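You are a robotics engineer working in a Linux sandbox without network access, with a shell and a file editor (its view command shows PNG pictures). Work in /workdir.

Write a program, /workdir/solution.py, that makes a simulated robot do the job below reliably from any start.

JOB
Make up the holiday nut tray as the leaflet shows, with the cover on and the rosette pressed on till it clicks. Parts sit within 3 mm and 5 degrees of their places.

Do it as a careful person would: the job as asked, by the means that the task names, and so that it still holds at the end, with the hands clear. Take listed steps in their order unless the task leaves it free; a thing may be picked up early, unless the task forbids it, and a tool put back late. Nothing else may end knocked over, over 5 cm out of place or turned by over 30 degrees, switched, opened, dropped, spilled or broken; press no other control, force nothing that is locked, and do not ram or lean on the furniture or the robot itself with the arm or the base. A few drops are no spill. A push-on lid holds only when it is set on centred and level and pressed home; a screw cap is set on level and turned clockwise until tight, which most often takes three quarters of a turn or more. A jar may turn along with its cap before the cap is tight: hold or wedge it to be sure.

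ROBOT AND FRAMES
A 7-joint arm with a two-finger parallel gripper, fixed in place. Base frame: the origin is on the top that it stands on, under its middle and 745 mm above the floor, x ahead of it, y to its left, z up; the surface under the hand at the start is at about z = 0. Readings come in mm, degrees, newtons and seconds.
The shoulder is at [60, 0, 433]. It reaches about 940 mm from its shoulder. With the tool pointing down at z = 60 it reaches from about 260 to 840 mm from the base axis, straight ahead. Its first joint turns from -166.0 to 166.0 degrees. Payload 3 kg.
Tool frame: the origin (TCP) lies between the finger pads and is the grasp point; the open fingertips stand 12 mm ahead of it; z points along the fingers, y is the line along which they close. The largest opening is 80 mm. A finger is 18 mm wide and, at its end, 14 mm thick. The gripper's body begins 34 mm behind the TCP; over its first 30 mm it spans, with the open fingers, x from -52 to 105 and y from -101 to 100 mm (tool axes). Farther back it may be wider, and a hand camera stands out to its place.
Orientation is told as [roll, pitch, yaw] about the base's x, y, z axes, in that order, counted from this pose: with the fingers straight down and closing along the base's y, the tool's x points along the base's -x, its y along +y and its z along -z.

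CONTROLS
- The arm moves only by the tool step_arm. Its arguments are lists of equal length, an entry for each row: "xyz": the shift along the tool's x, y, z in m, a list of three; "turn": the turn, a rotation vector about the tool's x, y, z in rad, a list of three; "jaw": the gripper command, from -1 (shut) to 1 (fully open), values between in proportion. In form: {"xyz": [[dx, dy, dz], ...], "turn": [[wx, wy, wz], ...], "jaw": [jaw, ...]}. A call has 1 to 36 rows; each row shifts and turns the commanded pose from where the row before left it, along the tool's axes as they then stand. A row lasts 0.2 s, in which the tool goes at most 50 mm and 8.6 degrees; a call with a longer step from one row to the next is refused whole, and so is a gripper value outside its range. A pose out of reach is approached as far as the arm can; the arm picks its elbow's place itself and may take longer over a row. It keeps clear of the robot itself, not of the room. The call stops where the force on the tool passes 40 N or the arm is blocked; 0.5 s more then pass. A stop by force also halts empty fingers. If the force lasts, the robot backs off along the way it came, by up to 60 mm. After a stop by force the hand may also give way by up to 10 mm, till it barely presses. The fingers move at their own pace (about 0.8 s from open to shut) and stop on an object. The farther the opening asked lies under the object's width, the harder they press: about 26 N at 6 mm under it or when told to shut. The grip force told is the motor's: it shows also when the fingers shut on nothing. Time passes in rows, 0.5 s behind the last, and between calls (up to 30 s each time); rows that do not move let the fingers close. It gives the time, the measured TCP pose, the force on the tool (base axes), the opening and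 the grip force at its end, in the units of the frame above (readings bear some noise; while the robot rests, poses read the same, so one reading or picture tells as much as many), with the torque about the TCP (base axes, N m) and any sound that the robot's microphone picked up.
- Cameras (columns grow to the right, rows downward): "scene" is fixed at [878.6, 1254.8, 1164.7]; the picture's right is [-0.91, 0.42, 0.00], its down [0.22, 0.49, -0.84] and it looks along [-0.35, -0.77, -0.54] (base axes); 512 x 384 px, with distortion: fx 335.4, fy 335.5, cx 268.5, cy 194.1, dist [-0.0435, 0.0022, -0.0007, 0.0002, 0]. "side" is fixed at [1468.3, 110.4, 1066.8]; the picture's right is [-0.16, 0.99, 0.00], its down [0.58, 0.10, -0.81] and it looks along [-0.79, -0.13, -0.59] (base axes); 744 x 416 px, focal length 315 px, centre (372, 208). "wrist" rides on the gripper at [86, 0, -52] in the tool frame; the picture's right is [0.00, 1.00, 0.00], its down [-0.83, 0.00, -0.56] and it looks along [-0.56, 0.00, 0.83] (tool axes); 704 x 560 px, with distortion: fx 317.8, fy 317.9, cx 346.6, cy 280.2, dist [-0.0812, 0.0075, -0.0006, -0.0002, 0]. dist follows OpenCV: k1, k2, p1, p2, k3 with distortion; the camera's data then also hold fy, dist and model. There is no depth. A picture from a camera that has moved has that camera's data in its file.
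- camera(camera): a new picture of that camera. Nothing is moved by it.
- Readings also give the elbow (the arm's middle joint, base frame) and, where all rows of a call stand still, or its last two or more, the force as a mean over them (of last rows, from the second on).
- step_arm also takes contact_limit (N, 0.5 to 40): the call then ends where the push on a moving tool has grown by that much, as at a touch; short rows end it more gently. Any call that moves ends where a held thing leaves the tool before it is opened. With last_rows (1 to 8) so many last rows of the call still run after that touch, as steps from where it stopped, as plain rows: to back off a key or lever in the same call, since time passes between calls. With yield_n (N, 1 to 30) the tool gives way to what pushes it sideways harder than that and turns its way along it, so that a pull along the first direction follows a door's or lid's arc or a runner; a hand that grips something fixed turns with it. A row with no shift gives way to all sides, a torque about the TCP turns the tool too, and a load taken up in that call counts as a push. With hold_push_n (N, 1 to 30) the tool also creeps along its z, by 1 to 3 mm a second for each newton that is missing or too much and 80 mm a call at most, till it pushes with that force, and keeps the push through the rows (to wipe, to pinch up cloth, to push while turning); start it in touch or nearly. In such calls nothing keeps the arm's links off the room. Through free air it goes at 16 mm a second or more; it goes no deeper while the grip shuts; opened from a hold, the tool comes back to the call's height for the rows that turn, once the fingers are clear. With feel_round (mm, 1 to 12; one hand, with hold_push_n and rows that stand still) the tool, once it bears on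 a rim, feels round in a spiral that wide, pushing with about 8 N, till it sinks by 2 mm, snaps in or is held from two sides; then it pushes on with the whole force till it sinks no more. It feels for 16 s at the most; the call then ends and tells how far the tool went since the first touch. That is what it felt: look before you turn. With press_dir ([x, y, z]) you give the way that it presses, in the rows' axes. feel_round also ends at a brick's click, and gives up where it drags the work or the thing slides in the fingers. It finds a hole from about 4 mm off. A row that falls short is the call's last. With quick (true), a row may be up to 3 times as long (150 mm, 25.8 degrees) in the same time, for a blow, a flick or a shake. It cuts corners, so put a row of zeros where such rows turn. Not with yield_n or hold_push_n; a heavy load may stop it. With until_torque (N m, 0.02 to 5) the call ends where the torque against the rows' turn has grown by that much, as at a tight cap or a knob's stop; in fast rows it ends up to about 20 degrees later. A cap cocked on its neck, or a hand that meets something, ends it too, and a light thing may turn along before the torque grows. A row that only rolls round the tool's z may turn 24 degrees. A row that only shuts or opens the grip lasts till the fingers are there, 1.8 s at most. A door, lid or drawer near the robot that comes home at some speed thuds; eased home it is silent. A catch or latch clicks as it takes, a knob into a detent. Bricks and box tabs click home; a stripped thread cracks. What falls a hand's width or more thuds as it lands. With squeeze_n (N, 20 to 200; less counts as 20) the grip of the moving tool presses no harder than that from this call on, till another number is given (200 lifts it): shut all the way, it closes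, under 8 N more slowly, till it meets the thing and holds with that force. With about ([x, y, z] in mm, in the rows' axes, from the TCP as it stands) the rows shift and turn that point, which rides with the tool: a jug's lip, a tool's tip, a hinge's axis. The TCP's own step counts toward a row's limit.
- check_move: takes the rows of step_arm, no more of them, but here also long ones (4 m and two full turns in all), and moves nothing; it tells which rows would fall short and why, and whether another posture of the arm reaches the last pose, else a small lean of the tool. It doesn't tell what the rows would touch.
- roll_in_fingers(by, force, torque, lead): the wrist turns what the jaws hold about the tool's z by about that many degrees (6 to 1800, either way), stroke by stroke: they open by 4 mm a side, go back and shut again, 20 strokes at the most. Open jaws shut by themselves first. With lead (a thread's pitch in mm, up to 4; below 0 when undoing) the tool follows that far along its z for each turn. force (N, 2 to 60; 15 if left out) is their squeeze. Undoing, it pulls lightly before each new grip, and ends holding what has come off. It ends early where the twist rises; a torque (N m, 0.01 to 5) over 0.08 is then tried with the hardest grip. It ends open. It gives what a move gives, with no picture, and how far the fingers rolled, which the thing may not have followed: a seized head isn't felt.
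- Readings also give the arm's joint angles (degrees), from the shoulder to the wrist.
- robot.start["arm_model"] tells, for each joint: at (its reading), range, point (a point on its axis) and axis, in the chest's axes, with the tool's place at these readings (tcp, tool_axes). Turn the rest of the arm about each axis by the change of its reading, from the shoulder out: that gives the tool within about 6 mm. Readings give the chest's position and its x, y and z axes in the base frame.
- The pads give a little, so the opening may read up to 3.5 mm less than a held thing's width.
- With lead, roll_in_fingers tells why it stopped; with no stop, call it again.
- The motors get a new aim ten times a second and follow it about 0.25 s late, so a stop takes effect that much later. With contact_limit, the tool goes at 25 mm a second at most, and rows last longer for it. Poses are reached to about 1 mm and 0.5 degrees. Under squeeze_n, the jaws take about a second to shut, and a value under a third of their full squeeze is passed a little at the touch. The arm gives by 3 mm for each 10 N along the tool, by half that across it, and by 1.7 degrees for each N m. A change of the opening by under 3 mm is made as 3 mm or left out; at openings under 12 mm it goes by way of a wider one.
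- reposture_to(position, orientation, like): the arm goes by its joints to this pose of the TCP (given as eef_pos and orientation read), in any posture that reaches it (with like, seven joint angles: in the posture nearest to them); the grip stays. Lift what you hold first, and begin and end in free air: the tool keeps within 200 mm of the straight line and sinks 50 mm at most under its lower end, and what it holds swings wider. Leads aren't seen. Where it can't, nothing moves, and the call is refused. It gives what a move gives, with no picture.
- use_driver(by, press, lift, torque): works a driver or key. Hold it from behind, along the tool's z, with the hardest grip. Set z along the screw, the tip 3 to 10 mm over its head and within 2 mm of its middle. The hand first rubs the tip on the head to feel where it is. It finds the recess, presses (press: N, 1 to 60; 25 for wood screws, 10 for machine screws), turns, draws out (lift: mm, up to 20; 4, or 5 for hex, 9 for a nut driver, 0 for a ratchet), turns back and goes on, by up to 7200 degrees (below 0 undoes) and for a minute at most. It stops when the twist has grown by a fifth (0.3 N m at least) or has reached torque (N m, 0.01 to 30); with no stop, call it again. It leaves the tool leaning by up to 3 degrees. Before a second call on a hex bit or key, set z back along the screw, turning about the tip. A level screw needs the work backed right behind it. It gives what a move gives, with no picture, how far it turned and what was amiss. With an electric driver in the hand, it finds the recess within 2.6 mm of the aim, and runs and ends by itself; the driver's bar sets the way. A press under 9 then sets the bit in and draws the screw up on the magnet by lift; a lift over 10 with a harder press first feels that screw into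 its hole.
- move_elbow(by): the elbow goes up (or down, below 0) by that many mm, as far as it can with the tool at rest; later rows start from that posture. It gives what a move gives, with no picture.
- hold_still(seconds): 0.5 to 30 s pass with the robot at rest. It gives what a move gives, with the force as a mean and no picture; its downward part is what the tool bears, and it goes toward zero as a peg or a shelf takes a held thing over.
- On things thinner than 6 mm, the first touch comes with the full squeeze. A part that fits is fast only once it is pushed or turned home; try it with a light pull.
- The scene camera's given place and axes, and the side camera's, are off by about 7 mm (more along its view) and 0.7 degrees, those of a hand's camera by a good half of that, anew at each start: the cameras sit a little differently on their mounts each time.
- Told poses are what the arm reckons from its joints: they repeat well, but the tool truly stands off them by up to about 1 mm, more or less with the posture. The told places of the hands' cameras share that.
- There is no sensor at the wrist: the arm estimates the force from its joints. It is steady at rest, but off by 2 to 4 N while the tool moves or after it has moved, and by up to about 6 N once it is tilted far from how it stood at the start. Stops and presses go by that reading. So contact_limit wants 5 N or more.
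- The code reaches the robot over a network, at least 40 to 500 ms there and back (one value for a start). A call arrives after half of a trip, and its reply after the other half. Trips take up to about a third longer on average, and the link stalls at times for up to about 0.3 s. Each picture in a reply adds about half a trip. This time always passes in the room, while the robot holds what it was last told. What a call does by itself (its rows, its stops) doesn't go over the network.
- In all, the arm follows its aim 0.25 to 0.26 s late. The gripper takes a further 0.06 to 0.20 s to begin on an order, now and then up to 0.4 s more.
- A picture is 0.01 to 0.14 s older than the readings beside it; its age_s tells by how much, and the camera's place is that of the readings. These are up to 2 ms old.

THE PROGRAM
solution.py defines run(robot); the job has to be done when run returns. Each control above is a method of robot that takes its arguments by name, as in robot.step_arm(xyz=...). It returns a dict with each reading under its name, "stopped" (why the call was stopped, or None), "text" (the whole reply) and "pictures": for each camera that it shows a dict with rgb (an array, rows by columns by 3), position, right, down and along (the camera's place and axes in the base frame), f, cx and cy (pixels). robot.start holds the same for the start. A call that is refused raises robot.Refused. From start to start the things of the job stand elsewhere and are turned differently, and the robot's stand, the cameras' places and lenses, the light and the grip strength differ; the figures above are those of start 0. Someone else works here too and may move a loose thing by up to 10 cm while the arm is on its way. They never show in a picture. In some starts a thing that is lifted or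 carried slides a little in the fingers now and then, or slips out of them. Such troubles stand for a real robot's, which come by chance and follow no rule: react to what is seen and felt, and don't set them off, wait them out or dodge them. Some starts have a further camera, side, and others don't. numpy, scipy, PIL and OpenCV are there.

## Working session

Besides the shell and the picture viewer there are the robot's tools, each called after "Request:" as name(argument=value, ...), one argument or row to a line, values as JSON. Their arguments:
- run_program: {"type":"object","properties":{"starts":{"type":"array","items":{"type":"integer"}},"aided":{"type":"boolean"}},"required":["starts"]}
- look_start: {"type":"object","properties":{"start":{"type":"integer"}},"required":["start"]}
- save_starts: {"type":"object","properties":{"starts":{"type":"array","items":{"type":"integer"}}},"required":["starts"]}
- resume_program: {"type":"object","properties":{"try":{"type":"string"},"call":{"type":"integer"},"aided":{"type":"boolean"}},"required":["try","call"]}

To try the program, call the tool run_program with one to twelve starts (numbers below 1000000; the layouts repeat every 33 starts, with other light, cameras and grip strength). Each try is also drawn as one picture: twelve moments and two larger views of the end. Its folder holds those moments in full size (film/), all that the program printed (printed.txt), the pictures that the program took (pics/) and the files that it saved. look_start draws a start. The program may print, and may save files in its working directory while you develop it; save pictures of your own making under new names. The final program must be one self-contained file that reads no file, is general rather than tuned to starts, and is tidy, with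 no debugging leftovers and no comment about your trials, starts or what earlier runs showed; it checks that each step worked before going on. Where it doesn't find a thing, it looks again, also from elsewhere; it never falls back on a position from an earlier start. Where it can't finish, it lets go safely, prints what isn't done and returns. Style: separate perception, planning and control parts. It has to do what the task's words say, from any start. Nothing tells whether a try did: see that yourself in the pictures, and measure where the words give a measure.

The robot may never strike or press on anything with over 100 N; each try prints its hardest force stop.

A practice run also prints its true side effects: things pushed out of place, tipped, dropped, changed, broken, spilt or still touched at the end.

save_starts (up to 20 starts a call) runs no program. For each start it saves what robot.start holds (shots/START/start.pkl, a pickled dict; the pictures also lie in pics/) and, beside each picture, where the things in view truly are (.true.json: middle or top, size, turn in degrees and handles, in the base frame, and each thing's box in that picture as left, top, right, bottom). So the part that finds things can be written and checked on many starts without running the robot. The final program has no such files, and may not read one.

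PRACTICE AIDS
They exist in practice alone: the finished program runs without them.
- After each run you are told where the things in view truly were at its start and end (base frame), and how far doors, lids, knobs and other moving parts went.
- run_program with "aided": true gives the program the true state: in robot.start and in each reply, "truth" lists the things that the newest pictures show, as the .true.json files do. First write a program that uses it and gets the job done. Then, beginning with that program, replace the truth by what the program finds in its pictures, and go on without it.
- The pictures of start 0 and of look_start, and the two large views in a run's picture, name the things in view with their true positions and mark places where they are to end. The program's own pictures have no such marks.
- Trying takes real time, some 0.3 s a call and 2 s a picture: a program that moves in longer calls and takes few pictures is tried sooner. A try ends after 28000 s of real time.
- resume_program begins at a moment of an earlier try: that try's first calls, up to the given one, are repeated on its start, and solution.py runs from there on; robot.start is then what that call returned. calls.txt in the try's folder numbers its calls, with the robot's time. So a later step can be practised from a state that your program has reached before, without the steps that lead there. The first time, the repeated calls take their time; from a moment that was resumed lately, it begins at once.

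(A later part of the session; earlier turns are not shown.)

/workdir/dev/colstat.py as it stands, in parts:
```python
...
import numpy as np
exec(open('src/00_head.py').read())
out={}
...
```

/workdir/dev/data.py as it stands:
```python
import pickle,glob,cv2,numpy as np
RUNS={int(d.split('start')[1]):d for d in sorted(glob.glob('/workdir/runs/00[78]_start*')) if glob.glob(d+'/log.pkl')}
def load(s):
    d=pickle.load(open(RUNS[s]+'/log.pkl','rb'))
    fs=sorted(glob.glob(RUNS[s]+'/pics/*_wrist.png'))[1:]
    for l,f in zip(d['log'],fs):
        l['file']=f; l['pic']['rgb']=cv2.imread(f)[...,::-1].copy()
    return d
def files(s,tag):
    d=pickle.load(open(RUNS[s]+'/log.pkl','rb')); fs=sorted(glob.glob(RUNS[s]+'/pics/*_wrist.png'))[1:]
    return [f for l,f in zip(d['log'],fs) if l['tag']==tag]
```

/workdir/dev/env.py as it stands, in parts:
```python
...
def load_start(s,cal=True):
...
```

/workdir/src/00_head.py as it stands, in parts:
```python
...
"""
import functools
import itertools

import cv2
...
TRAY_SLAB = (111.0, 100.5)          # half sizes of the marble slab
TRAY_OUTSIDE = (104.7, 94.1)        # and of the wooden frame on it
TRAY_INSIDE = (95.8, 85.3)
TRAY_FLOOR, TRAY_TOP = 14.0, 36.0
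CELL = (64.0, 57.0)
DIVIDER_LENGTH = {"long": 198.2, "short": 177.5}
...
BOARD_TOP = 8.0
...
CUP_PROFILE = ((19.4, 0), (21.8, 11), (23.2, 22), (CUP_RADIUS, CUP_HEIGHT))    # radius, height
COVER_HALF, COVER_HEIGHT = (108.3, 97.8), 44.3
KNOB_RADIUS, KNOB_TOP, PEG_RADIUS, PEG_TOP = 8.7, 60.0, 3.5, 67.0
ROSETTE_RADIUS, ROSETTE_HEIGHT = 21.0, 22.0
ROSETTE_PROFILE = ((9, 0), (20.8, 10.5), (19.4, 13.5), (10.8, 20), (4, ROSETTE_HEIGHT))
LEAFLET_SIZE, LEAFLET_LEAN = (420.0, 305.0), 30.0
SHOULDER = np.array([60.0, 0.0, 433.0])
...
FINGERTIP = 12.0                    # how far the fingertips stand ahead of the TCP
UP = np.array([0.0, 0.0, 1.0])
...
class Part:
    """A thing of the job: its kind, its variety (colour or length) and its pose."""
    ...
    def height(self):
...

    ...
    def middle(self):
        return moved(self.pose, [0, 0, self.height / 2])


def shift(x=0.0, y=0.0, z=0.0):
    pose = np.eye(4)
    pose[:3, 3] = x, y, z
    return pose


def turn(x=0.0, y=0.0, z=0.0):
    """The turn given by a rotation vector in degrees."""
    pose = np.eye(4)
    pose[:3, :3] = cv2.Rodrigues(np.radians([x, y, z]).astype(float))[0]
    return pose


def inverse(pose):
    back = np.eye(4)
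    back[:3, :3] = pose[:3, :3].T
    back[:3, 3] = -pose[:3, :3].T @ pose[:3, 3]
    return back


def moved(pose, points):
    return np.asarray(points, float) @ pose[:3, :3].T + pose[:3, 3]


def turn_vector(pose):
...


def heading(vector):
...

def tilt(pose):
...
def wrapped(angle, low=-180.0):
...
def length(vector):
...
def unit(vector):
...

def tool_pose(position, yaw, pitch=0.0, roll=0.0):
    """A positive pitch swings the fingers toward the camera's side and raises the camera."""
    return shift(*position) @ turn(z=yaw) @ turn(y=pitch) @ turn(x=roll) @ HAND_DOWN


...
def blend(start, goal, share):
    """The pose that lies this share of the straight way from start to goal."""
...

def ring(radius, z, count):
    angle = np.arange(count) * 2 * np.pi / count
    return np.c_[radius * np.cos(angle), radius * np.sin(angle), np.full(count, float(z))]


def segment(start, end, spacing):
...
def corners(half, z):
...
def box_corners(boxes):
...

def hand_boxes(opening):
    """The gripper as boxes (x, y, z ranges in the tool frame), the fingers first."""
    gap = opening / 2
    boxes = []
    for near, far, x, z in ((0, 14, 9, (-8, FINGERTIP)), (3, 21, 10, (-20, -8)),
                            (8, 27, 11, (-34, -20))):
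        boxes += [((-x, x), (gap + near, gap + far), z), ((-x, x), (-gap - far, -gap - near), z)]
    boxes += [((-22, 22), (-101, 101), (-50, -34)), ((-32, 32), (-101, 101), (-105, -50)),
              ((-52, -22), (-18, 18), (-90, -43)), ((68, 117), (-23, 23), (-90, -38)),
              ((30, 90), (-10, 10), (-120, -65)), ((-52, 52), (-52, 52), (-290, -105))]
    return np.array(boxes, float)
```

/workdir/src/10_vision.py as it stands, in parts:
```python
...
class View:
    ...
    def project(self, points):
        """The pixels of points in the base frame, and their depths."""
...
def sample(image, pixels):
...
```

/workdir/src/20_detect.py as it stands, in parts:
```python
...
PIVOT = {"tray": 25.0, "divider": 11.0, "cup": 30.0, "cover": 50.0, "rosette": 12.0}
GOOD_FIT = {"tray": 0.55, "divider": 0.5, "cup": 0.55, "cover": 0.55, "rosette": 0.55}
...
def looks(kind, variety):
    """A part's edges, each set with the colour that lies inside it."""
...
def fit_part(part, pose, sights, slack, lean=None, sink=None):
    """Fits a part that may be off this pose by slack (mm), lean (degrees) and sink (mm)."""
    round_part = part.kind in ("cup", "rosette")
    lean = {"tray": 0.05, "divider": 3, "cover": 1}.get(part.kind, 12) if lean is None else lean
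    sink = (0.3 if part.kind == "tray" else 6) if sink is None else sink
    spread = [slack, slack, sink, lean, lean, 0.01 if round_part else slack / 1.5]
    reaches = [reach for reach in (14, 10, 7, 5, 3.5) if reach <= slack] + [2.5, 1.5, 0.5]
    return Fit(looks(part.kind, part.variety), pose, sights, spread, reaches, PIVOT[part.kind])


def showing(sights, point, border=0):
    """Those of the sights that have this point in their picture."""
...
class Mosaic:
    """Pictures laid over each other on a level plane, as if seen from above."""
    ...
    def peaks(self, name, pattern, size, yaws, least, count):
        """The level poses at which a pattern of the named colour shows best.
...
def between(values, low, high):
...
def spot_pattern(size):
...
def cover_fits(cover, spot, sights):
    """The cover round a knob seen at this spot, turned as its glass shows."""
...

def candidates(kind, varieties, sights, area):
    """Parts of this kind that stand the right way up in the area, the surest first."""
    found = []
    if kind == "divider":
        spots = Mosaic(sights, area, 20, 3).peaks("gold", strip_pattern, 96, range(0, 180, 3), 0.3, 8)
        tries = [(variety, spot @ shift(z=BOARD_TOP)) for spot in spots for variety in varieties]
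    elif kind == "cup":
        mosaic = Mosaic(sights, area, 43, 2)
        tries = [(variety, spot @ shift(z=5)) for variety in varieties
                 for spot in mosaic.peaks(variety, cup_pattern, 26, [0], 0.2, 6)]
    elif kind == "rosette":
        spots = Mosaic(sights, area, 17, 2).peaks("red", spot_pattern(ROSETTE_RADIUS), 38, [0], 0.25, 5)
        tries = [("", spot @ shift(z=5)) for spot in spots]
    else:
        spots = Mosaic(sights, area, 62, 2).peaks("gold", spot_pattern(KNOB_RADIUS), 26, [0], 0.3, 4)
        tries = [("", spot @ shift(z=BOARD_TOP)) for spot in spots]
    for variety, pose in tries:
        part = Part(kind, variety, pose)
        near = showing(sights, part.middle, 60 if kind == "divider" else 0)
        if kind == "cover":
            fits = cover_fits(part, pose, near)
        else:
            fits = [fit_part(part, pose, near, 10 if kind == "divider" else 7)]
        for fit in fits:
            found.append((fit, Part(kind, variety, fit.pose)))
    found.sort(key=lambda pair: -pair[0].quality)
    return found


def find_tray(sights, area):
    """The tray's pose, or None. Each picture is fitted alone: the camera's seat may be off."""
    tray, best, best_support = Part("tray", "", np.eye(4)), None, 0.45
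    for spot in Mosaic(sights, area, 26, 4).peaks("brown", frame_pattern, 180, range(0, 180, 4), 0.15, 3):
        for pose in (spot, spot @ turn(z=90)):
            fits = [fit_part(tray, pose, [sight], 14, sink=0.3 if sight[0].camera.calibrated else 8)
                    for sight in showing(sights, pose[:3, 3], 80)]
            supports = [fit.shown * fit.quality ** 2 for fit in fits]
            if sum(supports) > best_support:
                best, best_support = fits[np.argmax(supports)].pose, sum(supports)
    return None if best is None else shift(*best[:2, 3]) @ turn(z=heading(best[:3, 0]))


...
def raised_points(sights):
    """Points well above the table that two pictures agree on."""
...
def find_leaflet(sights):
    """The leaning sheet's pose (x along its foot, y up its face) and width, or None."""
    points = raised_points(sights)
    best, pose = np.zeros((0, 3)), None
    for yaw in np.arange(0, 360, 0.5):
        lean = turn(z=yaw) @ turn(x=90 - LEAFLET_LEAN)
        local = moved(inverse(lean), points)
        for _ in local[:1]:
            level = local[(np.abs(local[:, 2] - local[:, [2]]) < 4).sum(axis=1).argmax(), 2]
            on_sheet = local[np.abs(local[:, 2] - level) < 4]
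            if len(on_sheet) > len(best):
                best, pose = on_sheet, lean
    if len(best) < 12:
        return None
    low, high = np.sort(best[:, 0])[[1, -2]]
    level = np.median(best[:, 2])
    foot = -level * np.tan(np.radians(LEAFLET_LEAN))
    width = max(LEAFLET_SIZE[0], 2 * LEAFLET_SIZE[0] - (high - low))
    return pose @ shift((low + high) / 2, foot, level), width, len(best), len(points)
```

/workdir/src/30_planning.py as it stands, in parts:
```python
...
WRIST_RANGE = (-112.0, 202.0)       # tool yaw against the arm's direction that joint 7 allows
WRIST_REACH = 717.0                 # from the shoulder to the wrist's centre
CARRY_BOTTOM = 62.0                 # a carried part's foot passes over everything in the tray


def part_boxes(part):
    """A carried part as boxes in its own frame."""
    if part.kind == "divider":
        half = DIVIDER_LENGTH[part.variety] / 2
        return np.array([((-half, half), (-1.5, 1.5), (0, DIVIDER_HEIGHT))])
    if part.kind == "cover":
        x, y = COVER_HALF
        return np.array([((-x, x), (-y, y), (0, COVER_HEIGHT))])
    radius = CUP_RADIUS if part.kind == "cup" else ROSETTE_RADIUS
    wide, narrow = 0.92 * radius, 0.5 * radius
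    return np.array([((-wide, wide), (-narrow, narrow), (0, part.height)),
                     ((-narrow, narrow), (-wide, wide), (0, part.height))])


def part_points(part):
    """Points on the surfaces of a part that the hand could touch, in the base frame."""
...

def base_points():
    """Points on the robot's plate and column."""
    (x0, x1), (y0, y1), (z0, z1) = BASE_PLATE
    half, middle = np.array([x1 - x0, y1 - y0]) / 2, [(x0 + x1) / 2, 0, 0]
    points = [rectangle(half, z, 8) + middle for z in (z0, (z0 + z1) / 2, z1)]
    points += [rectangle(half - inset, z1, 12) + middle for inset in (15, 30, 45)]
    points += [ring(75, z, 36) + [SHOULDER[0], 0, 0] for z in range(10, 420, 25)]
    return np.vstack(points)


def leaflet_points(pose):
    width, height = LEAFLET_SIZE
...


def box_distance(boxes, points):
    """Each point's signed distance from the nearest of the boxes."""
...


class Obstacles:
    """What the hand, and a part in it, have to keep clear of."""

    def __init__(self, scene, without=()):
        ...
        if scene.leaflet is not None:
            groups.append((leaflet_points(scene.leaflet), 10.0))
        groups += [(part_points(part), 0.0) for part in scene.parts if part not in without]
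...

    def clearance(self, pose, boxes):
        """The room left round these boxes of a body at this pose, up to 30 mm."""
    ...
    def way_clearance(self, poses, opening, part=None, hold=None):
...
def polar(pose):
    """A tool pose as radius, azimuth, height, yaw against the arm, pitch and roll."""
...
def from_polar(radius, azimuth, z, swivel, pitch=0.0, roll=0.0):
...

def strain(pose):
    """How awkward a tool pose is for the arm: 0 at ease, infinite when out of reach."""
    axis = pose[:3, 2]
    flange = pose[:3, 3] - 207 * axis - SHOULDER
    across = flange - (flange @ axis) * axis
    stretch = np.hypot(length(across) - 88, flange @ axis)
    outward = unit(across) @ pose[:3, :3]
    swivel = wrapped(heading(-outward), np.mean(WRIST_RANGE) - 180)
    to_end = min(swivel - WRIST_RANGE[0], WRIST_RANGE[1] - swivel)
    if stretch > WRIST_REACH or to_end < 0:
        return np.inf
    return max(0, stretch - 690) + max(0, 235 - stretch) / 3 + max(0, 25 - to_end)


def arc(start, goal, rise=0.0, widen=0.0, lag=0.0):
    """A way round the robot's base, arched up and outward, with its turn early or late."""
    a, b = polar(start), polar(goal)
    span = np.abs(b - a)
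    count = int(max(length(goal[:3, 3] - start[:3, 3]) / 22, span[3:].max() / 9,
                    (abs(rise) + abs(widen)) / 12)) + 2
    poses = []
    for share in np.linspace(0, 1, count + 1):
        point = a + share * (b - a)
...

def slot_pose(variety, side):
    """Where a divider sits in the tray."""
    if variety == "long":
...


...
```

View /workdir/pics/m.png

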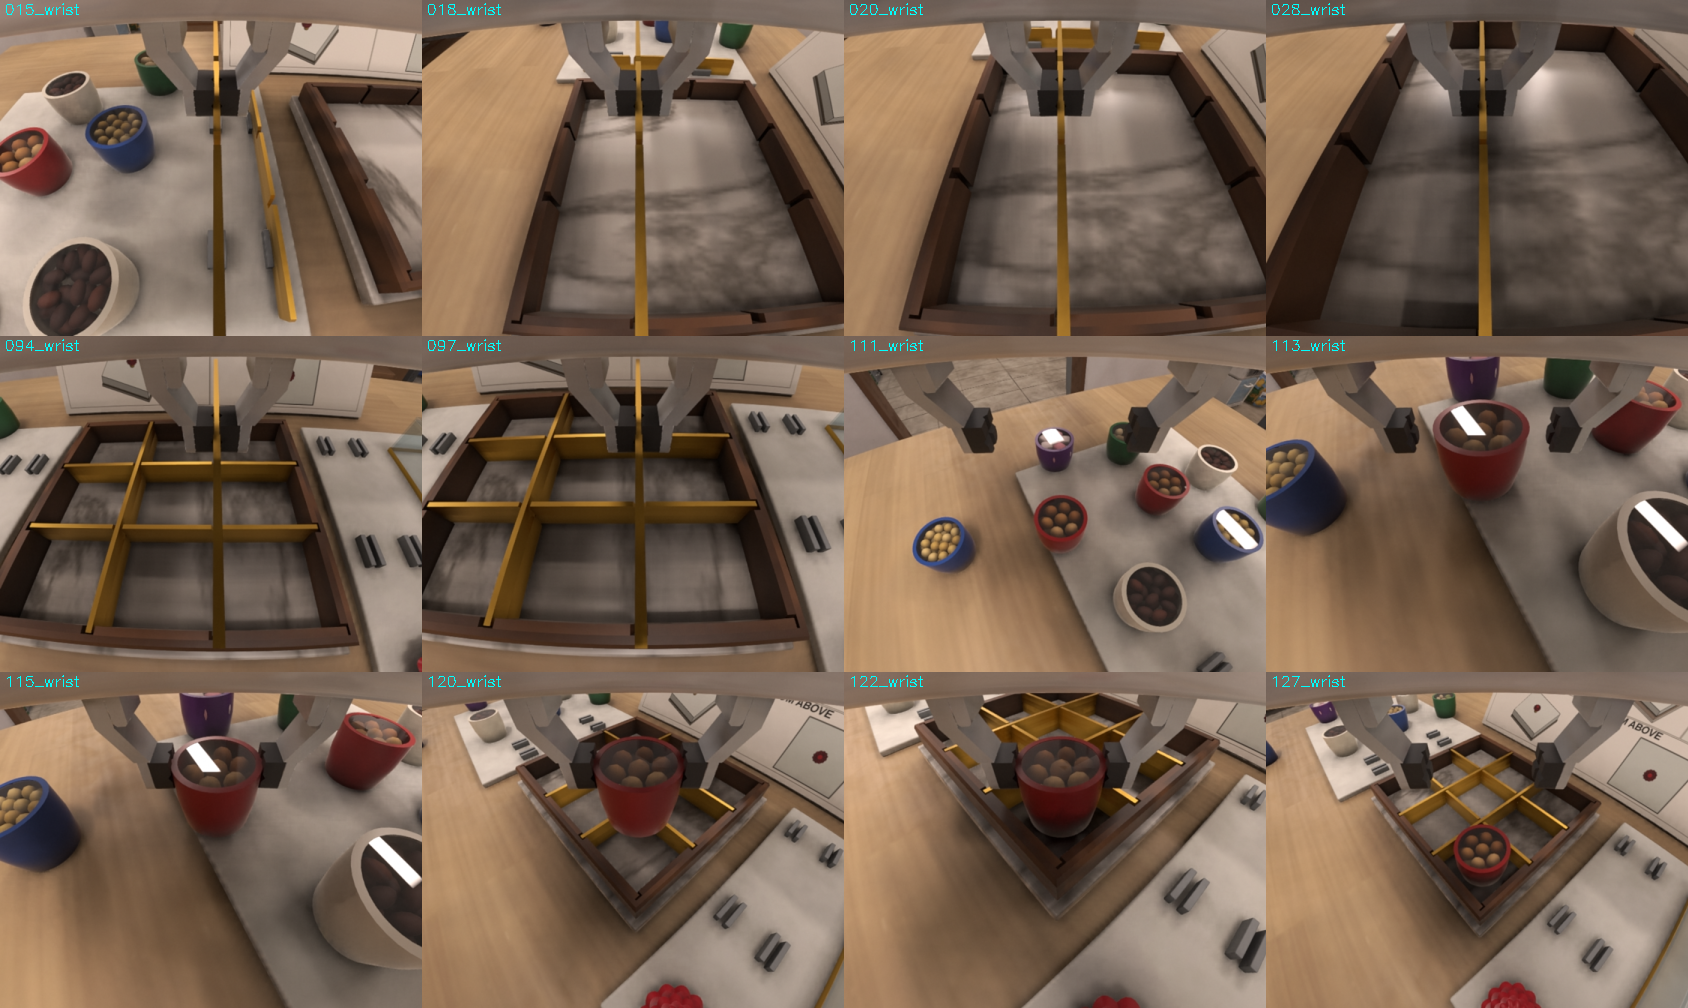

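View /workdir/pics/m2.png

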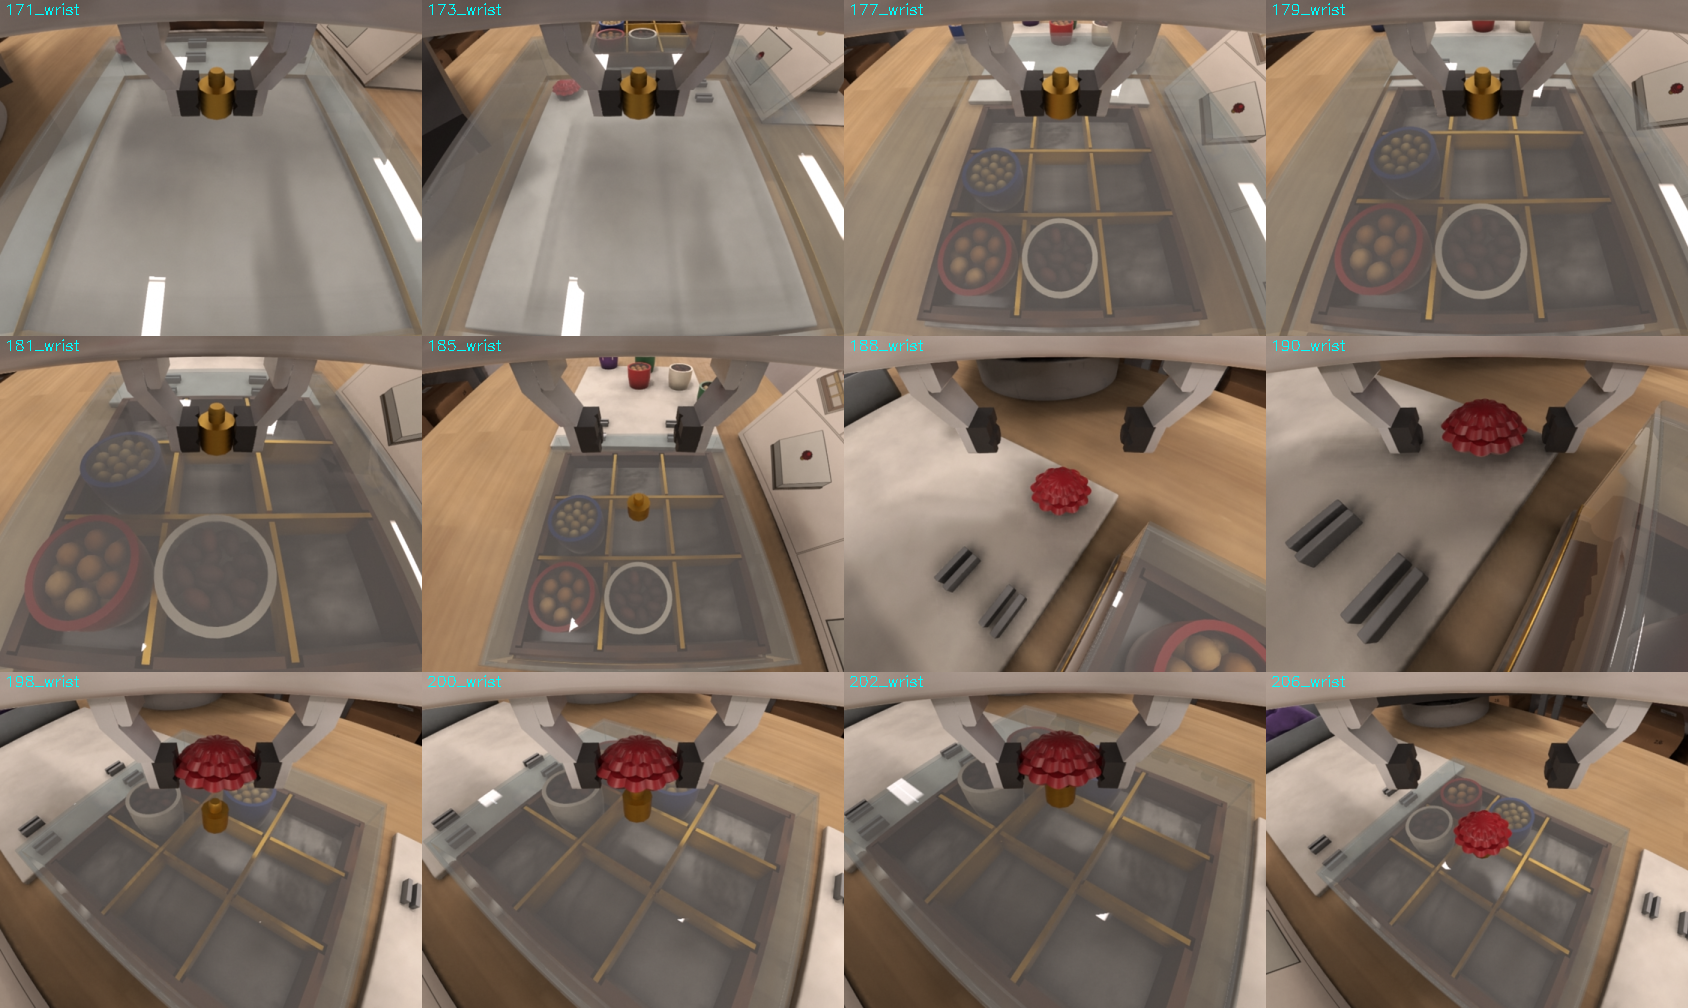

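```bash
cd /workdir; python3 - <<'EOF'
import re
def sub(f,a,b):
    s=open(f).read(); assert a in s,(f,a[:40]); open(f,'w').write(s.replace(a,b,1))
def cut(f,start,end,new):
    s=open(f).read(); i=s.index(start); j=s.index(end,i) if end else len(s); open(f,'w').write(s[:i]+new+s[j:])

H='src/00_head.py'
sub(H,'import functools\nimport itertools\n','import collections\nimport functools\nimport itertools\n')
sub(H,'''        return moved(self.pose, [0, 0, self.height / 2])
''','''        return moved(self.pose, [0, 0, self.height / 2])

    @property
    def is_round(self):
        return self.kind in ("cup", "rosette")


class Scene:
    """What is known of the table: the parts found so far and the leaflet's pose and width."""

    def __init__(self):
        self.parts, self.tray, self.leaflet = [], None, None

    def all(self, kind, variety):
        return [part for part in self.parts if (part.kind, part.variety) == (kind, variety)]

    def move(self, part, pose):
        """Gives a part a new pose. What has been placed goes along with the tray."""
        if part is self.tray:
            for other in self.parts:
                if other.placed:
                    other.pose = pose @ inverse(part.pose) @ other.pose
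        part.pose = pose
''')
sub(H,'def tool_pose(','''def levelled(pose, z=0.0):
    return shift(*pose[:2, 3], z) @ turn(z=heading(pose[:3, 0]))


def tool_pose(''')
s=open(H).read()
s+='''

def part_blocks(part):
    """What of a part is not transparent, as convex sets of points in its own frame."""
    if part.kind == "tray":
        loops = np.array([corners(half, z) for half in (TRAY_OUTSIDE, TRAY_INSIDE)
                          for z in (TRAY_FLOOR, TRAY_TOP)])
        return [np.vstack([loops[:, i - 1], loops[:, i]]) for i in range(4)]
    if part.kind == "divider":
        return [box_corners(part_boxes(part))]
    profile = {"cup": CUP_PROFILE, "rosette": ROSETTE_PROFILE,
               "cover": ((KNOB_RADIUS, COVER_HEIGHT), (KNOB_RADIUS, PEG_TOP))}[part.kind]
    return [np.vstack([ring(radius, z, 20) for radius, z in profile])]


'''
P='src/30_planning.py'
p=open(P).read(); i=p.index('def part_boxes'); j=p.index('def base_points')
s+=p[i:j].rstrip()+'\n'
open(H,'w').write(s); open(P,'w').write(p[:i]+p[j:])
sub(H,'"""A carried part as boxes in its own frame."""','"""A part that can be carried, as boxes in its own frame."""')
sub(H,'''def tool_pose(position''','''def tool_pose(position''')
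# steps
sub(H,'''def ring(radius''','''Step = collections.namedtuple("Step", "kind variety seat")


def leaflet_steps():
    """The parts in the leaflet's order, each with its pose in the tray's frame."""
    steps = [Step("divider", "long", shift(0, side * CELL[1] / 2, TRAY_FLOOR)) for side in (1, -1)]
    steps += [Step("divider", "short", shift(side * CELL[0] / 2, 0, TRAY_FLOOR) @ turn(z=90))
              for side in (-1, 1)]
    steps += [Step("cup", colour, shift((column - 1) * CELL[0], (1 - row) * CELL[1], TRAY_FLOOR))
              for row, colours in enumerate(CUP_ROWS) for column, colour in enumerate(colours)]
    return steps + [Step("cover", "", shift(z=TRAY_FLOOR)),
                    Step("rosette", "", shift(z=TRAY_FLOOR + KNOB_TOP))]


def ring(radius''')

D='src/20_detect.py'
sub(D,'''    round_part = part.kind in ("cup", "rosette")
''','')
sub(D,'0.01 if round_part else','0.01 if part.is_round else')
sub(D,'''(0.3 if part.kind == "tray" else 6)''','''(0.7 if part.kind == "tray" else 6)''')
sub(D,'def candidates(','''def divider_fit(spot, sights):
    """The divider along a gold strip seen at this spot, long or short as its ends show."""
    line = Fit(looks("divider", "short")[:1], spot, sights, [0.01, 10, 4, 2, 2, 6],
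               (10, 7, 5, 3.5, 2.5, 1.5), PIVOT["divider"]).pose
    steps = np.arange(-160.0, 161.0)
    points = moved(line, np.c_[steps, 0 * steps, 0 * steps + 17])
    gold, seen = np.zeros((2, len(steps)))
    for view, clear in sights:
        pixels, depth = view.project(points[None])
        weight = (sample(clear, pixels) * (depth > 20) / depth ** 2)[0]
        gold += weight * sample(view.colour("gold"), pixels)[0]
        seen += weight
    gold /= np.maximum(seen, 1e-12)

    def contrast(choice):
        beyond = np.abs(steps - choice[1]) - DIVIDER_LENGTH[choice[0]] / 2
        return (gold[between(beyond, -20, 0)].mean() - gold[between(beyond, 0, 12)].mean())

    variety, offset = max(itertools.product(DIVIDER_LENGTH, range(-45, 46)), key=contrast)
    return variety, fit_part(Part("divider", variety, line), line @ shift(offset), sights, 3)


def candidates(''')
cut(D,'def candidates(','def find_tray','''def candidates(kind, varieties, sights, area):
    """Fits of parts of this kind that stand the right way up in the area, the surest first."""
    if kind == "divider":
        spots = Mosaic(sights, area, 20, 3).peaks("gold", strip_pattern, 96, range(0, 180, 3), 0.2, 8)
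        tries = [("", spot @ shift(z=BOARD_TOP)) for spot in spots]
    elif kind == "cup":
        mosaic = Mosaic(sights, area, 43, 2)
        tries = [(variety, spot @ shift(z=5)) for variety in varieties
                 for spot in mosaic.peaks(variety, cup_pattern, 26, [0], 0.2, 12)]
    elif kind == "rosette":
        spots = Mosaic(sights, area, 17, 2).peaks("red", spot_pattern(ROSETTE_RADIUS), 38, [0], 0.25, 5)
        tries = [("", spot @ shift(z=5)) for spot in spots]
    else:
        spots = Mosaic(sights, area, 62, 2).peaks("gold", spot_pattern(KNOB_RADIUS), 26, [0], 0.3, 4)
        tries = [("", spot @ shift(z=BOARD_TOP)) for spot in spots]
    found = []
    for variety, pose in tries:
        part = Part(kind, variety, pose)
        near = showing(sights, part.middle, 60 if kind == "divider" else 0)
        if kind == "cover":
            found += [("", fit) for fit in cover_fits(part, pose, near)]
        elif kind == "divider":
            found.append(divider_fit(pose, near))
        else:
            found.append((variety, fit_part(part, pose, near, 7)))
    return sorted((pair for pair in found if pair[0] in varieties), key=lambda pair: -pair[1].quality)


''')
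sub(D,'''shift(*best[:2, 3]) @ turn(z=heading(best[:3, 0]))''','levelled(best)')
sub(D,', width, len(best), len(points)',', width')
sub(D,'''    points = raised_points(sights)
    best, pose = np.zeros((0, 3)), None
''','''    points = raised_points(sights)
    if len(points) < 12:
        return None
    best, pose = np.zeros((0, 3)), None
''')
cut(D,'        for _ in local[:1]:','    if len(best) < 12','''        level = local[(np.abs(local[:, 2] - local[:, [2]]) < 4).sum(axis=1).argmax(), 2]
        on_sheet = local[np.abs(local[:, 2] - level) < 4]
        if len(on_sheet) > len(best):
            best, pose = on_sheet, lean
''')

cut(P,'def leaflet_points','def box_distance','''def leaflet_points(pose, width):
    return moved(pose, np.vstack([segment((-width / 2, y, 0), (width / 2, y, 0), 14)
                                  for y in np.arange(0, LEAFLET_SIZE[1] + 1, 15)]))


''')
sub(P,'leaflet_points(scene.leaflet)','leaflet_points(*scene.leaflet)')
cut(P,'def strain','def arc','''def strain(pose):
    """How awkward a tool pose is for the arm: 0 at ease, infinite when out of reach."""
    axis = pose[:3, 2]
    flange = pose[:3, 3] - FLANGE_TO_TCP * axis - SHOULDER
    outward = unit(flange * [1, 1, 0])
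    across = unit(outward - (outward @ axis) * axis)
    wrist = flange - WRIST_OFFSET * across
    stretch = length(wrist)
    swivel = wrapped(heading(-across @ pose[:3, :3]), np.mean(WRIST_RANGE) - 180)
    to_end = min(swivel - WRIST_RANGE[0], WRIST_RANGE[1] - swivel)
    if not WRIST_REACH[0] < stretch < WRIST_REACH[1] or to_end < 0:
        return np.inf
    at_wrist = np.arccos((FOREARM ** 2 + stretch ** 2 - UPPER_ARM ** 2) / (2 * FOREARM * stretch))
    bend = np.degrees(np.arctan2(-axis[2], axis @ outward) - at_wrist
                      - np.arctan2(-wrist[2], wrist @ outward))
    if bend < LEAST_BEND:
        return np.inf
    return (max(0, stretch - 690) + max(0, 240 - stretch) / 2 + max(0, 25 - to_end)
            + 1.5 * max(0, LEAST_BEND + 14 - bend))


''')
sub(P,'''WRIST_REACH = 717.0                 # from the shoulder to the wrist's centre
''','''WRIST_REACH = (215.0, 717.0)        # from the shoulder to the wrist's centre
UPPER_ARM, FOREARM, WRIST_OFFSET, FLANGE_TO_TCP = 326.6, 392.8, 88.0, 207.0
LEAST_BEND = -20.0                  # of the tool against the line from elbow to wrist
''')
cut(P,'def slot_pose',None,'''def thinned(poses, count):
    return [poses[round(i)] for i in np.linspace(0, len(poses) - 1, min(count, len(poses) - 1) + 1)[1:]]


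def survey_poses(further):
    """Poses high over the table that see all of it; a further survey takes other ones."""
    offset = 15 * further
    outer = [from_polar(520, azimuth - offset, 400, 0, 8) for azimuth in range(65, -86, -30)]
    inner = [from_polar(400, azimuth + offset, 400, 180, 10) for azimuth in range(-95, 41, 45)]
    return outer + inner


def view_poses(target, swivel, seat, distance=290.0):
    """Tool poses from which the camera sees the target, the best first."""
    yaw = heading(target - SHOULDER) + swivel
    for farther, pitch in itertools.product((0, 60, 130), (12, 2, 24, -10, 36, -20)):
        pose = tool_pose((0, 0, 0), yaw, pitch)
        spot = moved(pose @ seat @ turn(x=6), [0, 0, distance + farther])
        pose = shift(*(target - spot)) @ pose
        if strain(pose) < 15:
            yield pose


# For each kind of part: the openings to approach it with, the opening that lets it go,
# the least opening that still holds it, and from how far back it is looked at.
Handling = collections.namedtuple("Handling", "openings release least standoff")
HANDLING = {"divider": Handling((24, 16), 20, 1.0, 110), "cup": Handling((72, 60), 56, 36, 85),
            "cover": Handling((46, 32), 40, 12, 90), "rosette": Handling((66, 54), 58, 30, 85)}

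Plan = collections.namedtuple("Plan", "cost part tool grip opening release")


def alike(part, pose):
    """The poses in which the part looks the same as in this one."""
    return [pose @ turn(z=yaw) for yaw in range(0, 360, 10 if part.is_round else 180)]


def grips(part, seat):
    """Tool poses in the part's frame that hold it well, each with a cost."""
    def over(tips, x=0.0, yaw=0.0, pitch=0.0):
        angle = np.radians(abs(pitch))
        return tool_pose((x, 0, tips + FINGERTIP * np.cos(angle) + 9 * np.sin(angle)), yaw, pitch)

    if part.kind == "divider":
        x = min(0.0, seat[0, 3] + 2 - DIVIDER_LENGTH[part.variety] / 2)     # one end stays in sight
        return [(2 * abs(pitch), over(10, x, 0, pitch)) for pitch in (0, 8, -8, 16)]
    if part.kind == "cover":
        return [(abs(pitch) + 8 * (yaw % 90 > 0), over(COVER_HEIGHT + 2.5, 0, yaw, pitch))
                for yaw in range(0, 180, 15) for pitch in (0, 10, -10, 20)]
    if part.kind == "cup":
        return [(abs(pitch) / 2, over(25, pitch=pitch)) for pitch in (0, 10, -10, 20, -20, 28, 35, 41)]
    return [(abs(pitch), over(2, pitch=pitch)) for pitch in (0, 10, -10, 20, -20, 30, -30)]


def approach_cost(tool, opening, standoff, obstacles):
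    """The cost of coming to a tool pose along the fingers and of leaving it upward."""
    poses = [tool, tool @ shift(z=-standoff), shift(z=55) @ tool]
    cost = max(strain(pose) for pose in poses)
    if cost < np.inf:
        poses += [tool @ shift(z=-18), tool @ shift(z=-45), shift(z=25) @ tool]
        room = obstacles.way_clearance(poses, opening)
        cost += np.inf if room < 1 else 4 * max(0, 8 - room)
    return cost


def swing(start, goal):
    """The cost of the wrist's turn between two tool poses."""
    return 0.04 * abs(polar(goal)[3] - polar(start)[3])


def placings(part, grip, seat, obstacles):
    """The poses in which the part can be let go in its seat with this grip, with their costs."""
    handling = HANDLING[part.kind]
    costed = [(approach_cost(pose @ grip, handling.release, handling.standoff, obstacles), pose)
              for pose in alike(part, seat)]
    return [(cost, pose) for cost, pose in costed if cost < np.inf]


def pick_plans(scene, part, seat, hand, camera_seat):
    """Ways to take the part such that it can be put in its seat, the best first."""
    obstacles, handling = Obstacles(scene, [part]), HANDLING[part.kind]
    support, plans = part_points(part)[:, 2].min(), []
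    for grip_cost, grip in grips(part, camera_seat):
        picks = []
        for pose, opening in itertools.product(alike(part, part.pose), handling.openings):
            tool = pose @ grip
            if moved(tool, box_corners(hand_boxes(opening)[:2]))[:, 2].min() > support + 1:
                cost = approach_cost(tool, opening, handling.standoff, obstacles)
                picks += [(cost + handling.openings[0] - opening, tool, opening)] * int(cost < np.inf)
        releases = placings(part, grip, seat, obstacles) if picks else []
        releases = sorted(releases, key=lambda pair: pair[0])[:12]
        for cost, tool, opening in sorted(picks, key=lambda pick: pick[0])[:24 * bool(releases)]:
            onward, release = min(((c + swing(tool, pose @ grip), pose @ grip) for c, pose in releases),
                                  key=lambda pair: pair[0])
            plans.append(Plan(grip_cost + cost + swing(hand, tool) + onward, part, tool, grip,
                              opening, release))
    return sorted(plans, key=lambda plan: plan.cost)


def raised(part, tool, hold, bottom):
    """The tool pose, raised till the lowest point of the held part is at this height."""
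    lowest = moved(tool @ hold, box_corners(part_boxes(part)))[:, 2].min()
    return shift(z=max(0.0, bottom - lowest)) @ tool


def lifting_way(part, tool, hold, opening, obstacles):
    """The way up with a part just gripped; from under an overhang it is drawn out first."""
    top = raised(part, tool, hold, CARRY_BOTTOM)
    best, best_room = [top], -np.inf
    sides = [side * unit(part.pose[:3, axis] * [1, 1, 0]) for axis in (0, 1) for side in (1, -1)]
    for distance, side in [(0, UP), *itertools.product(range(10, 131, 10), sides)]:
        aside = shift(*(distance * side))
        low = shift(z=7) @ tool
        upward = [aside @ blend(low, top, share) for share in np.linspace(0.3, 1, 5)]
        room = obstacles.way_clearance(upward, opening, part, hold)
        if distance:
            outward = [blend(low, aside @ low, share) for share in (0.3, 0.6, 1)]
            room = min(room, 3 * obstacles.way_clearance(outward, opening, part, hold))
        if room > best_room:
            best, best_room = [low, aside @ low, aside @ top] if distance else [top], room
        if best_room >= (6 if distance or part.kind == "cover" else 0):
            break
    return best


def entry_way(part):
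    """Poses of a part, in the frame of its seat, that lead from just above it down into it.

    A divider has little play along its length. One end goes into its slot first and is
    slid against the slot's back; that puts the other end over its own slot.
    """
    if part.kind == "divider":
        leaning = turn(y=3.5)
        return [shift(-1.5, 0, 33) @ leaning, shift(-1.5, 0, 21) @ leaning,
                shift(1.6, 0, 21) @ leaning, shift(1.0, 0, 15), shift(z=9), shift(z=-3)]
    above = {"cup": 28, "cover": 27, "rosette": 11}[part.kind]
    return [shift(z=above), shift(z=5), shift(z=-12 if part.kind == "rosette" else -3)]


def cover_room(scene, tray_pose):
    """The room that the robot's base and the leaflet leave the cover over a tray at this pose."""
    obstacles, boxes = Obstacles(scene, scene.parts), part_boxes(Part("cover", "", tray_pose))
    return min(obstacles.clearance(tray_pose @ shift(z=z), boxes) for z in (TRAY_FLOOR, CARRY_BOTTOM))


def towing_plans(scene, opening):
    """Tool poses (start, end) that draw the tray by the inside of a wall to where it has room."""
    tray, obstacles = scene.tray, Obstacles(scene)
    others = Obstacles(scene, [part for part in scene.parts if part.placed] + [tray])
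    slab = np.array([((-TRAY_SLAB[0], TRAY_SLAB[0]), (-TRAY_SLAB[1], TRAY_SLAB[1]), (0, TRAY_TOP))])
    for distance, quarter in itertools.product(range(10, 111, 5), range(4)):
        frame = tray.pose @ turn(z=90 * quarter)
        pull = shift(*(distance * frame[:3, 0]))
        if cover_room(scene, pull @ tray.pose) < 14 or others.clearance(pull @ tray.pose, slab) < 14:
            continue
        for yaw in (0, 180):
            touch = frame @ tool_pose((TRAY_INSIDE[quarter % 2] - 9, 0, TRAY_TOP - 2), yaw)
            start, end = shift(*(-8 * frame[:3, 0])) @ touch, pull @ touch
            if approach_cost(start, opening, 80, obstacles) + approach_cost(end, opening, 80, others) < np.inf:
                yield start, end
''')
EOF
cat > src/25_eyes.py <<'EOF'
WORK_AREA = ((-250, -750), (1050, 750))
WANTED = collections.Counter((step.kind, step.variety) for step in leaflet_steps())

# By how many mm and degrees, along and about its own axes, a part may be off in the fingers.
HOLD_SPREAD = {"divider": (3, 1, 2, 0.5, 3, 1), "cup": (5, 1, 5, 2, 12, 0.01),
               "cover": (2, 2, 2, 3, 3, 4), "rosette": (4, 1, 3, 2, 8, 0.01)}


def hides(block, eye, points):
    """Whether the box round a block stands between the eye and any of the points."""
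    rays = points - eye
    bounds = np.array([block.min(axis=0), block.max(axis=0)]) - eye
    shares = bounds[:, None] / np.where(rays == 0, 1e-9, rays)
    enter, leave = shares.min(axis=0).max(axis=1), shares.max(axis=0).min(axis=1)
    return bool(np.any((enter < leave) & (enter < 0.98) & (leave > 0)))


def area_round(point, reach):
    return point[:2] - reach, point[:2] + reach


class Eyes:
    """Keeps the scene up to date from pictures of the wrist camera."""

    def __init__(self, camera, scene):
        self.camera, self.scene = camera, scene

    def sights(self, views, part):
        """The views, each with the pixels in which no other part hides this one."""
        points, sights = part_points(part), []
        for view in views:
            covers = []
            for other in self.scene.parts:
                if other is not part:
                    back = inverse(other.pose)
                    eye, local = moved(back, view.pose[:3, 3]), moved(back, points)
                    covers += [moved(other.pose, block) for block in part_blocks(other)
                               if hides(block, eye, local)]
            sights.append((view, view.clear(covers)))
        return sights

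    def fit(self, part, views, slack=6, **limits):
        pose = levelled(part.pose) if part.kind == "tray" else part.pose
        return fit_part(part, pose, self.sights(views, part), slack, **limits)

    def track(self, part, views, slack=6):
        """Refines a part's pose. False if the pictures do not show it there."""
        fit = self.fit(part, views, slack)
        if fit.quality < GOOD_FIT[part.kind] or fit.shown < 0.2 or fit.doubt[:2].max() > 1.5:
            return False
        self.scene.move(part, fit.pose)
        return True

    def is_free(self, part, pose):
        """Whether a part can be at this pose: not within another one or behind the leaflet."""
        middle = moved(pose, [0, 0, part.height / 2])
        if self.scene.leaflet is not None:
            sheet, width = self.scene.leaflet
            along, behind, _ = moved(inverse(levelled(sheet)), middle)
            if abs(along) < width / 2 and behind > 0:
                return False
        for other in self.scene.parts:
            if other is part or other.kind == "tray":
                continue
            if other.kind == "cover":
                distance = length(moved(other.pose, [0, 0, KNOB_TOP - 8]) - middle)
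            else:
                distance = box_distance(part_boxes(other), moved(inverse(other.pose), [middle]))[0]
            if distance < (2 if part.kind == "divider" else 10) + 6 * (part.kind == other.kind):
                return False
        return True

    def take_stock(self, views):
        """Adds the parts that the pictures show and that are still missing. True if none is."""
        sights = [(view, view.clear()) for view in views]
        coloured = [colour for kind, colour in WANTED if kind == "cup" and colour != "white"]
        for kind, varieties in (("cup", coloured), ("cup", ["white"]), ("divider", DIVIDER_LENGTH),
                                ("cover", [""]), ("rosette", [""])):
            missing = [v for v in varieties if len(self.scene.all(kind, v)) < WANTED[kind, v]]
            for variety, fit in candidates(kind, missing, sights, WORK_AREA) if missing else []:
                part = Part(kind, variety, fit.pose)
                if (fit.quality >= GOOD_FIT[kind] and self.is_free(part, fit.pose)
                        and len(self.scene.all(kind, variety)) < WANTED[kind, variety]):
                    self.scene.parts.append(part)
        return all(len(self.scene.all(*name)) == count for name, count in WANTED.items())

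    def recognise(self, part, views, area):
        """Looks in an area for a part that is no longer where it was."""
        sights = [(view, view.clear()) for view in views]
        if part.kind == "tray":
            pose = find_tray(sights, area)
            if pose is not None:
                self.scene.move(part, nearest_alike(pose, part.pose))
            return pose is not None and self.track(part, views)
        for _, fit in candidates(part.kind, [part.variety], sights, area):
            if fit.quality >= GOOD_FIT[part.kind] and self.is_free(part, fit.pose):
                part.pose = fit.pose if part.is_round else nearest_alike(fit.pose, part.pose)
                return True
        return False

    def check_neighbours(self, part, view):
        """Updates the loose parts next to this one that have left their places."""
        for other in self.scene.parts:
            if other is not part and not other.placed and other.is_round \
                    and length(other.middle - part.middle) < 160:
                fit = self.fit(other, [view])
                if fit.shown > 0.5 and fit.quality < 0.7 * GOOD_FIT[other.kind]:
                    self.recognise(other, [view], area_round(other.middle, 140))

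    def in_hand(self, part, view):
        """The fit of the held part, which may have slid or swung between the fingers."""
        sights, best = [(view, view.clear())], None
        pivot = moved(inverse(part.pose), view.tool[:3, 3])[2]
        for swung in (0, 12, -12, 25, -25):
            start = view.tool @ turn(y=swung) @ inverse(view.tool) @ part.pose
            fit = Fit(looks(part.kind, part.variety), start, sights, HOLD_SPREAD[part.kind],
                      (5, 3.5, 2.5, 1.5, 0.5, 0.5), pivot)
            if best is None or fit.quality > best.quality + 0.05:
                best = fit
            if best.quality >= GOOD_FIT[part.kind]:
                break
        return best


def nearest_alike(pose, other):
    """The pose or its half turn, whichever is turned more like the other."""
    return pose if pose[:3, 0] @ other[:3, 0] > 0 else pose @ turn(z=180)


def seat_error(part, seat):
    """By how many mm and degrees a part is off its seat."""
    local = inverse(seat) @ (part.pose if part.is_round else nearest_alike(part.pose, seat))
    middle = [0, 0, part.height / 2]
    return length(moved(local, middle) - middle), tilt(local) if part.is_round else length(turn_vector(local))
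EOF
python3 - <<'EOF'
p=open('/workdir/src/30_planning.py').read()
i=p.index('def box_distance'); j=p.index('class Obstacles')
h=open('/workdir/src/00_head.py').read()
k=h.index('def hand_boxes')
open('/workdir/src/00_head.py','w').write(h[:k]+p[i:j]+h[k:])
open('/workdir/src/30_planning.py','w').write(p[:i]+p[j:])
EOF
cat > dev/t_det.py <<'EOF'
from env import *
for s in ([int(a) for a in sys.argv[1:]] or sorted(data.RUNS)):
    cam,V,T=load_start(s,True); V=[v for v in V if v.tag in('survey','tray')]; t=time.time()
    sc=Scene(); e=Eyes(cam,sc); sights=[(v,v.clear()) for v in V]
    sc.leaflet=find_leaflet(sights); sc.tray=[q for q in T if q.kind=='tray'][0]; sc.parts=[sc.tray]
    ok=e.take_stock(V); out=[]
    for p in sc.parts[1:]:
        d=min(length(q.middle-p.middle) for q in T if (q.kind,q.variety)==(p.kind,p.variety))
        out.append('%s%s%.1f'%('!' if d>4 else '',(p.variety or p.kind)[:2],d))
    print(s,ok,' '.join(out),'t%.1f'%(time.time()-t))
    print('    ',[(v[0],round(f.quality,2),np.round(f.scores,1).tolist()) for v,f in candidates('divider',DIVIDER_LENGTH,sights,WORK_AREA)][:5])
EOF
python3 dev/t_det.py 2>&1 | sed 's/np.float64//g'
```

```text
0 True re1.2 bl0.9 re1.2 bl1.9 gr2.1 gr2.0 pu1.8 wh2.0 wh1.0 lo1.5 lo0.6 sh1.8 sh3.9 co0.9 ro0.7 t10.3
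     [('l', (0.77), [0.7, 0.8, 0.8]), ('l', (0.76), [0.7, 0.8, 0.8]), ('s', (0.75), [0.7, 0.8, 0.8]), ('s', (0.6), [0.5, 0.4, 0.9])]
1 False re0.9 bl0.7 re0.6 gr0.7 gr0.4 bl1.0 pu0.4 wh1.2 wh1.1 !sh5.9 lo0.7 lo0.8 sh1.3 ro1.9 t9.7
     [('s', (0.75), [0.6, 0.8, 0.9]), ('l', (0.74), [0.7, 0.7, 0.8]), ('l', (0.73), [0.7, 0.8, 0.8]), ('s', (0.69), [0.5, 0.7, 0.8])]
2 True re0.8 gr1.0 re1.9 gr0.9 bl1.1 bl0.9 pu1.5 wh1.1 wh1.7 lo1.3 lo1.1 sh1.3 sh2.8 co1.5 ro1.8 t8.0
     [('l', (0.8), [0.7, 0.9, 0.8]), ('l', (0.79), [0.8, 0.9, 0.7]), ('s', (0.68), [0.6, 0.9, 0.5]), ('s', (0.64), [0.5, 0.8, 0.6])]
4 True re1.9 bl1.5 gr2.1 re1.8 bl2.4 gr1.7 pu2.5 wh2.2 wh2.3 sh1.2 sh1.3 lo3.0 lo2.7 co1.6 ro1.1 t8.0
     [('s', (0.77), [0.6, 0.9, 0.8]), ('s', (0.76), [0.6, 0.9, 0.8]), ('l', (0.76), [0.7, 0.8, 0.8]), ('l', (0.72), [0.7, 0.7, 0.7])]
7 True gr1.5 re1.7 bl1.3 re0.9 bl0.4 gr1.8 pu2.2 wh1.6 wh2.3 lo0.9 lo1.0 sh1.4 sh1.8 co1.7 ro1.6 t8.6
     [('l', (0.82), [0.7, 0.9, 0.8]), ('l', (0.81), [0.7, 0.9, 0.8]), ('s', (0.73), [0.7, 0.8, 0.7]), ('s', (0.66), [0.5, 0.8, 0.7])]
9 True re2.2 bl2.7 re2.6 gr1.7 bl2.4 gr3.2 pu2.4 wh2.2 wh2.4 lo1.9 sh1.5 lo2.5 sh1.9 co1.2 ro1.0 t7.0
     [('l', (0.77), [0.7, 0.8, 0.8]), ('s', (0.75), [0.7, 0.8, 0.8]), ('l', (0.75), [0.7, 0.8, 0.8]), ('s', (0.71), [0.5, 0.7, 0.9])]
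14 True re0.7 re1.0 bl0.9 gr0.9 bl0.9 gr1.3 pu1.2 wh0.9 wh0.4 lo0.9 lo2.7 sh2.5 sh1.5 co1.5 ro1.3 t8.3
     [('l', (0.79), [0.6, 0.8, 0.9]), ('l', (0.75), [0.6, 0.8, 0.8]), ('s', (0.73), [0.6, 0.9, 0.7]), ('s', (0.72), [0.5, 0.9, 0.7]), ('s', (0.72), [0.5, 0.9, 0.7])]
17 True re1.1 bl0.5 gr0.7 gr1.0 re0.6 bl1.1 pu1.4 wh0.6 wh0.6 sh0.9 lo1.0 sh0.7 lo0.9 co1.2 ro1.0 t10.3
     [('s', (0.88), [0.8, 1.0, 0.9]), ('l', (0.85), [0.7, 0.9, 0.9]), ('s', (0.84), [0.8, 0.9, 0.9]), ('l', (0.83), [0.6, 0.9, 0.9])]
19 True gr1.7 re0.7 re1.5 gr1.0 bl0.4 bl0.9 pu1.2 wh0.6 wh0.9 lo2.1 sh1.8 sh2.5 lo1.9 co1.3 ro1.0 t7.9
     [('l', (0.76), [0.7, 0.8, 0.8]), ('s', (0.74), [0.6, 0.9, 0.7]), ('s', (0.72), [0.6, 0.9, 0.6]), ('s', (0.72), [0.6, 0.9, 0.6]), ('l', (0.72), [0.6, 0.8, 0.8])]
24 True re0.8 bl0.7 re0.8 gr0.8 gr0.8 bl0.6 pu1.2 wh0.9 wh1.2 lo0.6 lo0.9 sh0.4 sh0.9 co1.0 ro0.8 t10.1
     [('l', (0.82), [0.8, 0.8, 0.8]), ('l', (0.8), [0.8, 0.8, 0.8]), ('s', (0.79), [0.7, 0.8, 0.9]), ('s', (0.63), [0.4, 0.7, 0.8])]
25 True gr1.7 re2.3 bl2.8 re2.6 bl1.3 pu3.1 gr2.8 wh2.2 wh0.7 sh1.1 sh0.8 lo1.6 lo1.0 co1.4 ro1.1 t7.1
     [('s', (0.73), [0.7, 0.7, 0.8]), ('s', (0.72), [0.6, 0.8, 0.7]), ('s', (0.72), [0.6, 0.8, 0.7]), ('l', (0.64), [0.6, 0.7, 0.7]), ('l', (0.61), [0.5, 0.7, 0.6])]
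29 True re0.5 re1.4 bl0.9 gr1.1 gr0.3 bl1.9 pu0.8 wh1.0 wh0.9 sh0.9 sh0.7 lo2.0 lo1.0 co1.3 ro1.6 t9.7
     [('s', (0.76), [0.6, 0.9, 0.8]), ('s', (0.75), [0.6, 0.9, 0.8]), ('l', (0.71), [0.7, 0.7, 0.7]), ('l', (0.7), [0.6, 0.7, 0.8])]
31 True re1.1 bl0.7 re1.0 bl1.0 gr1.1 gr0.8 pu1.4 wh1.5 wh1.3 lo0.8 sh0.4 sh0.7 lo0.7 co0.5 ro1.0 t10.7
     [('l', (0.79), [0.8, 0.8, 0.8]), ('s', (0.78), [0.6, 0.9, 0.8]), ('s', (0.77), [0.6, 0.9, 0.8]), ('l', (0.72), [0.6, 0.8, 0.8])]
```

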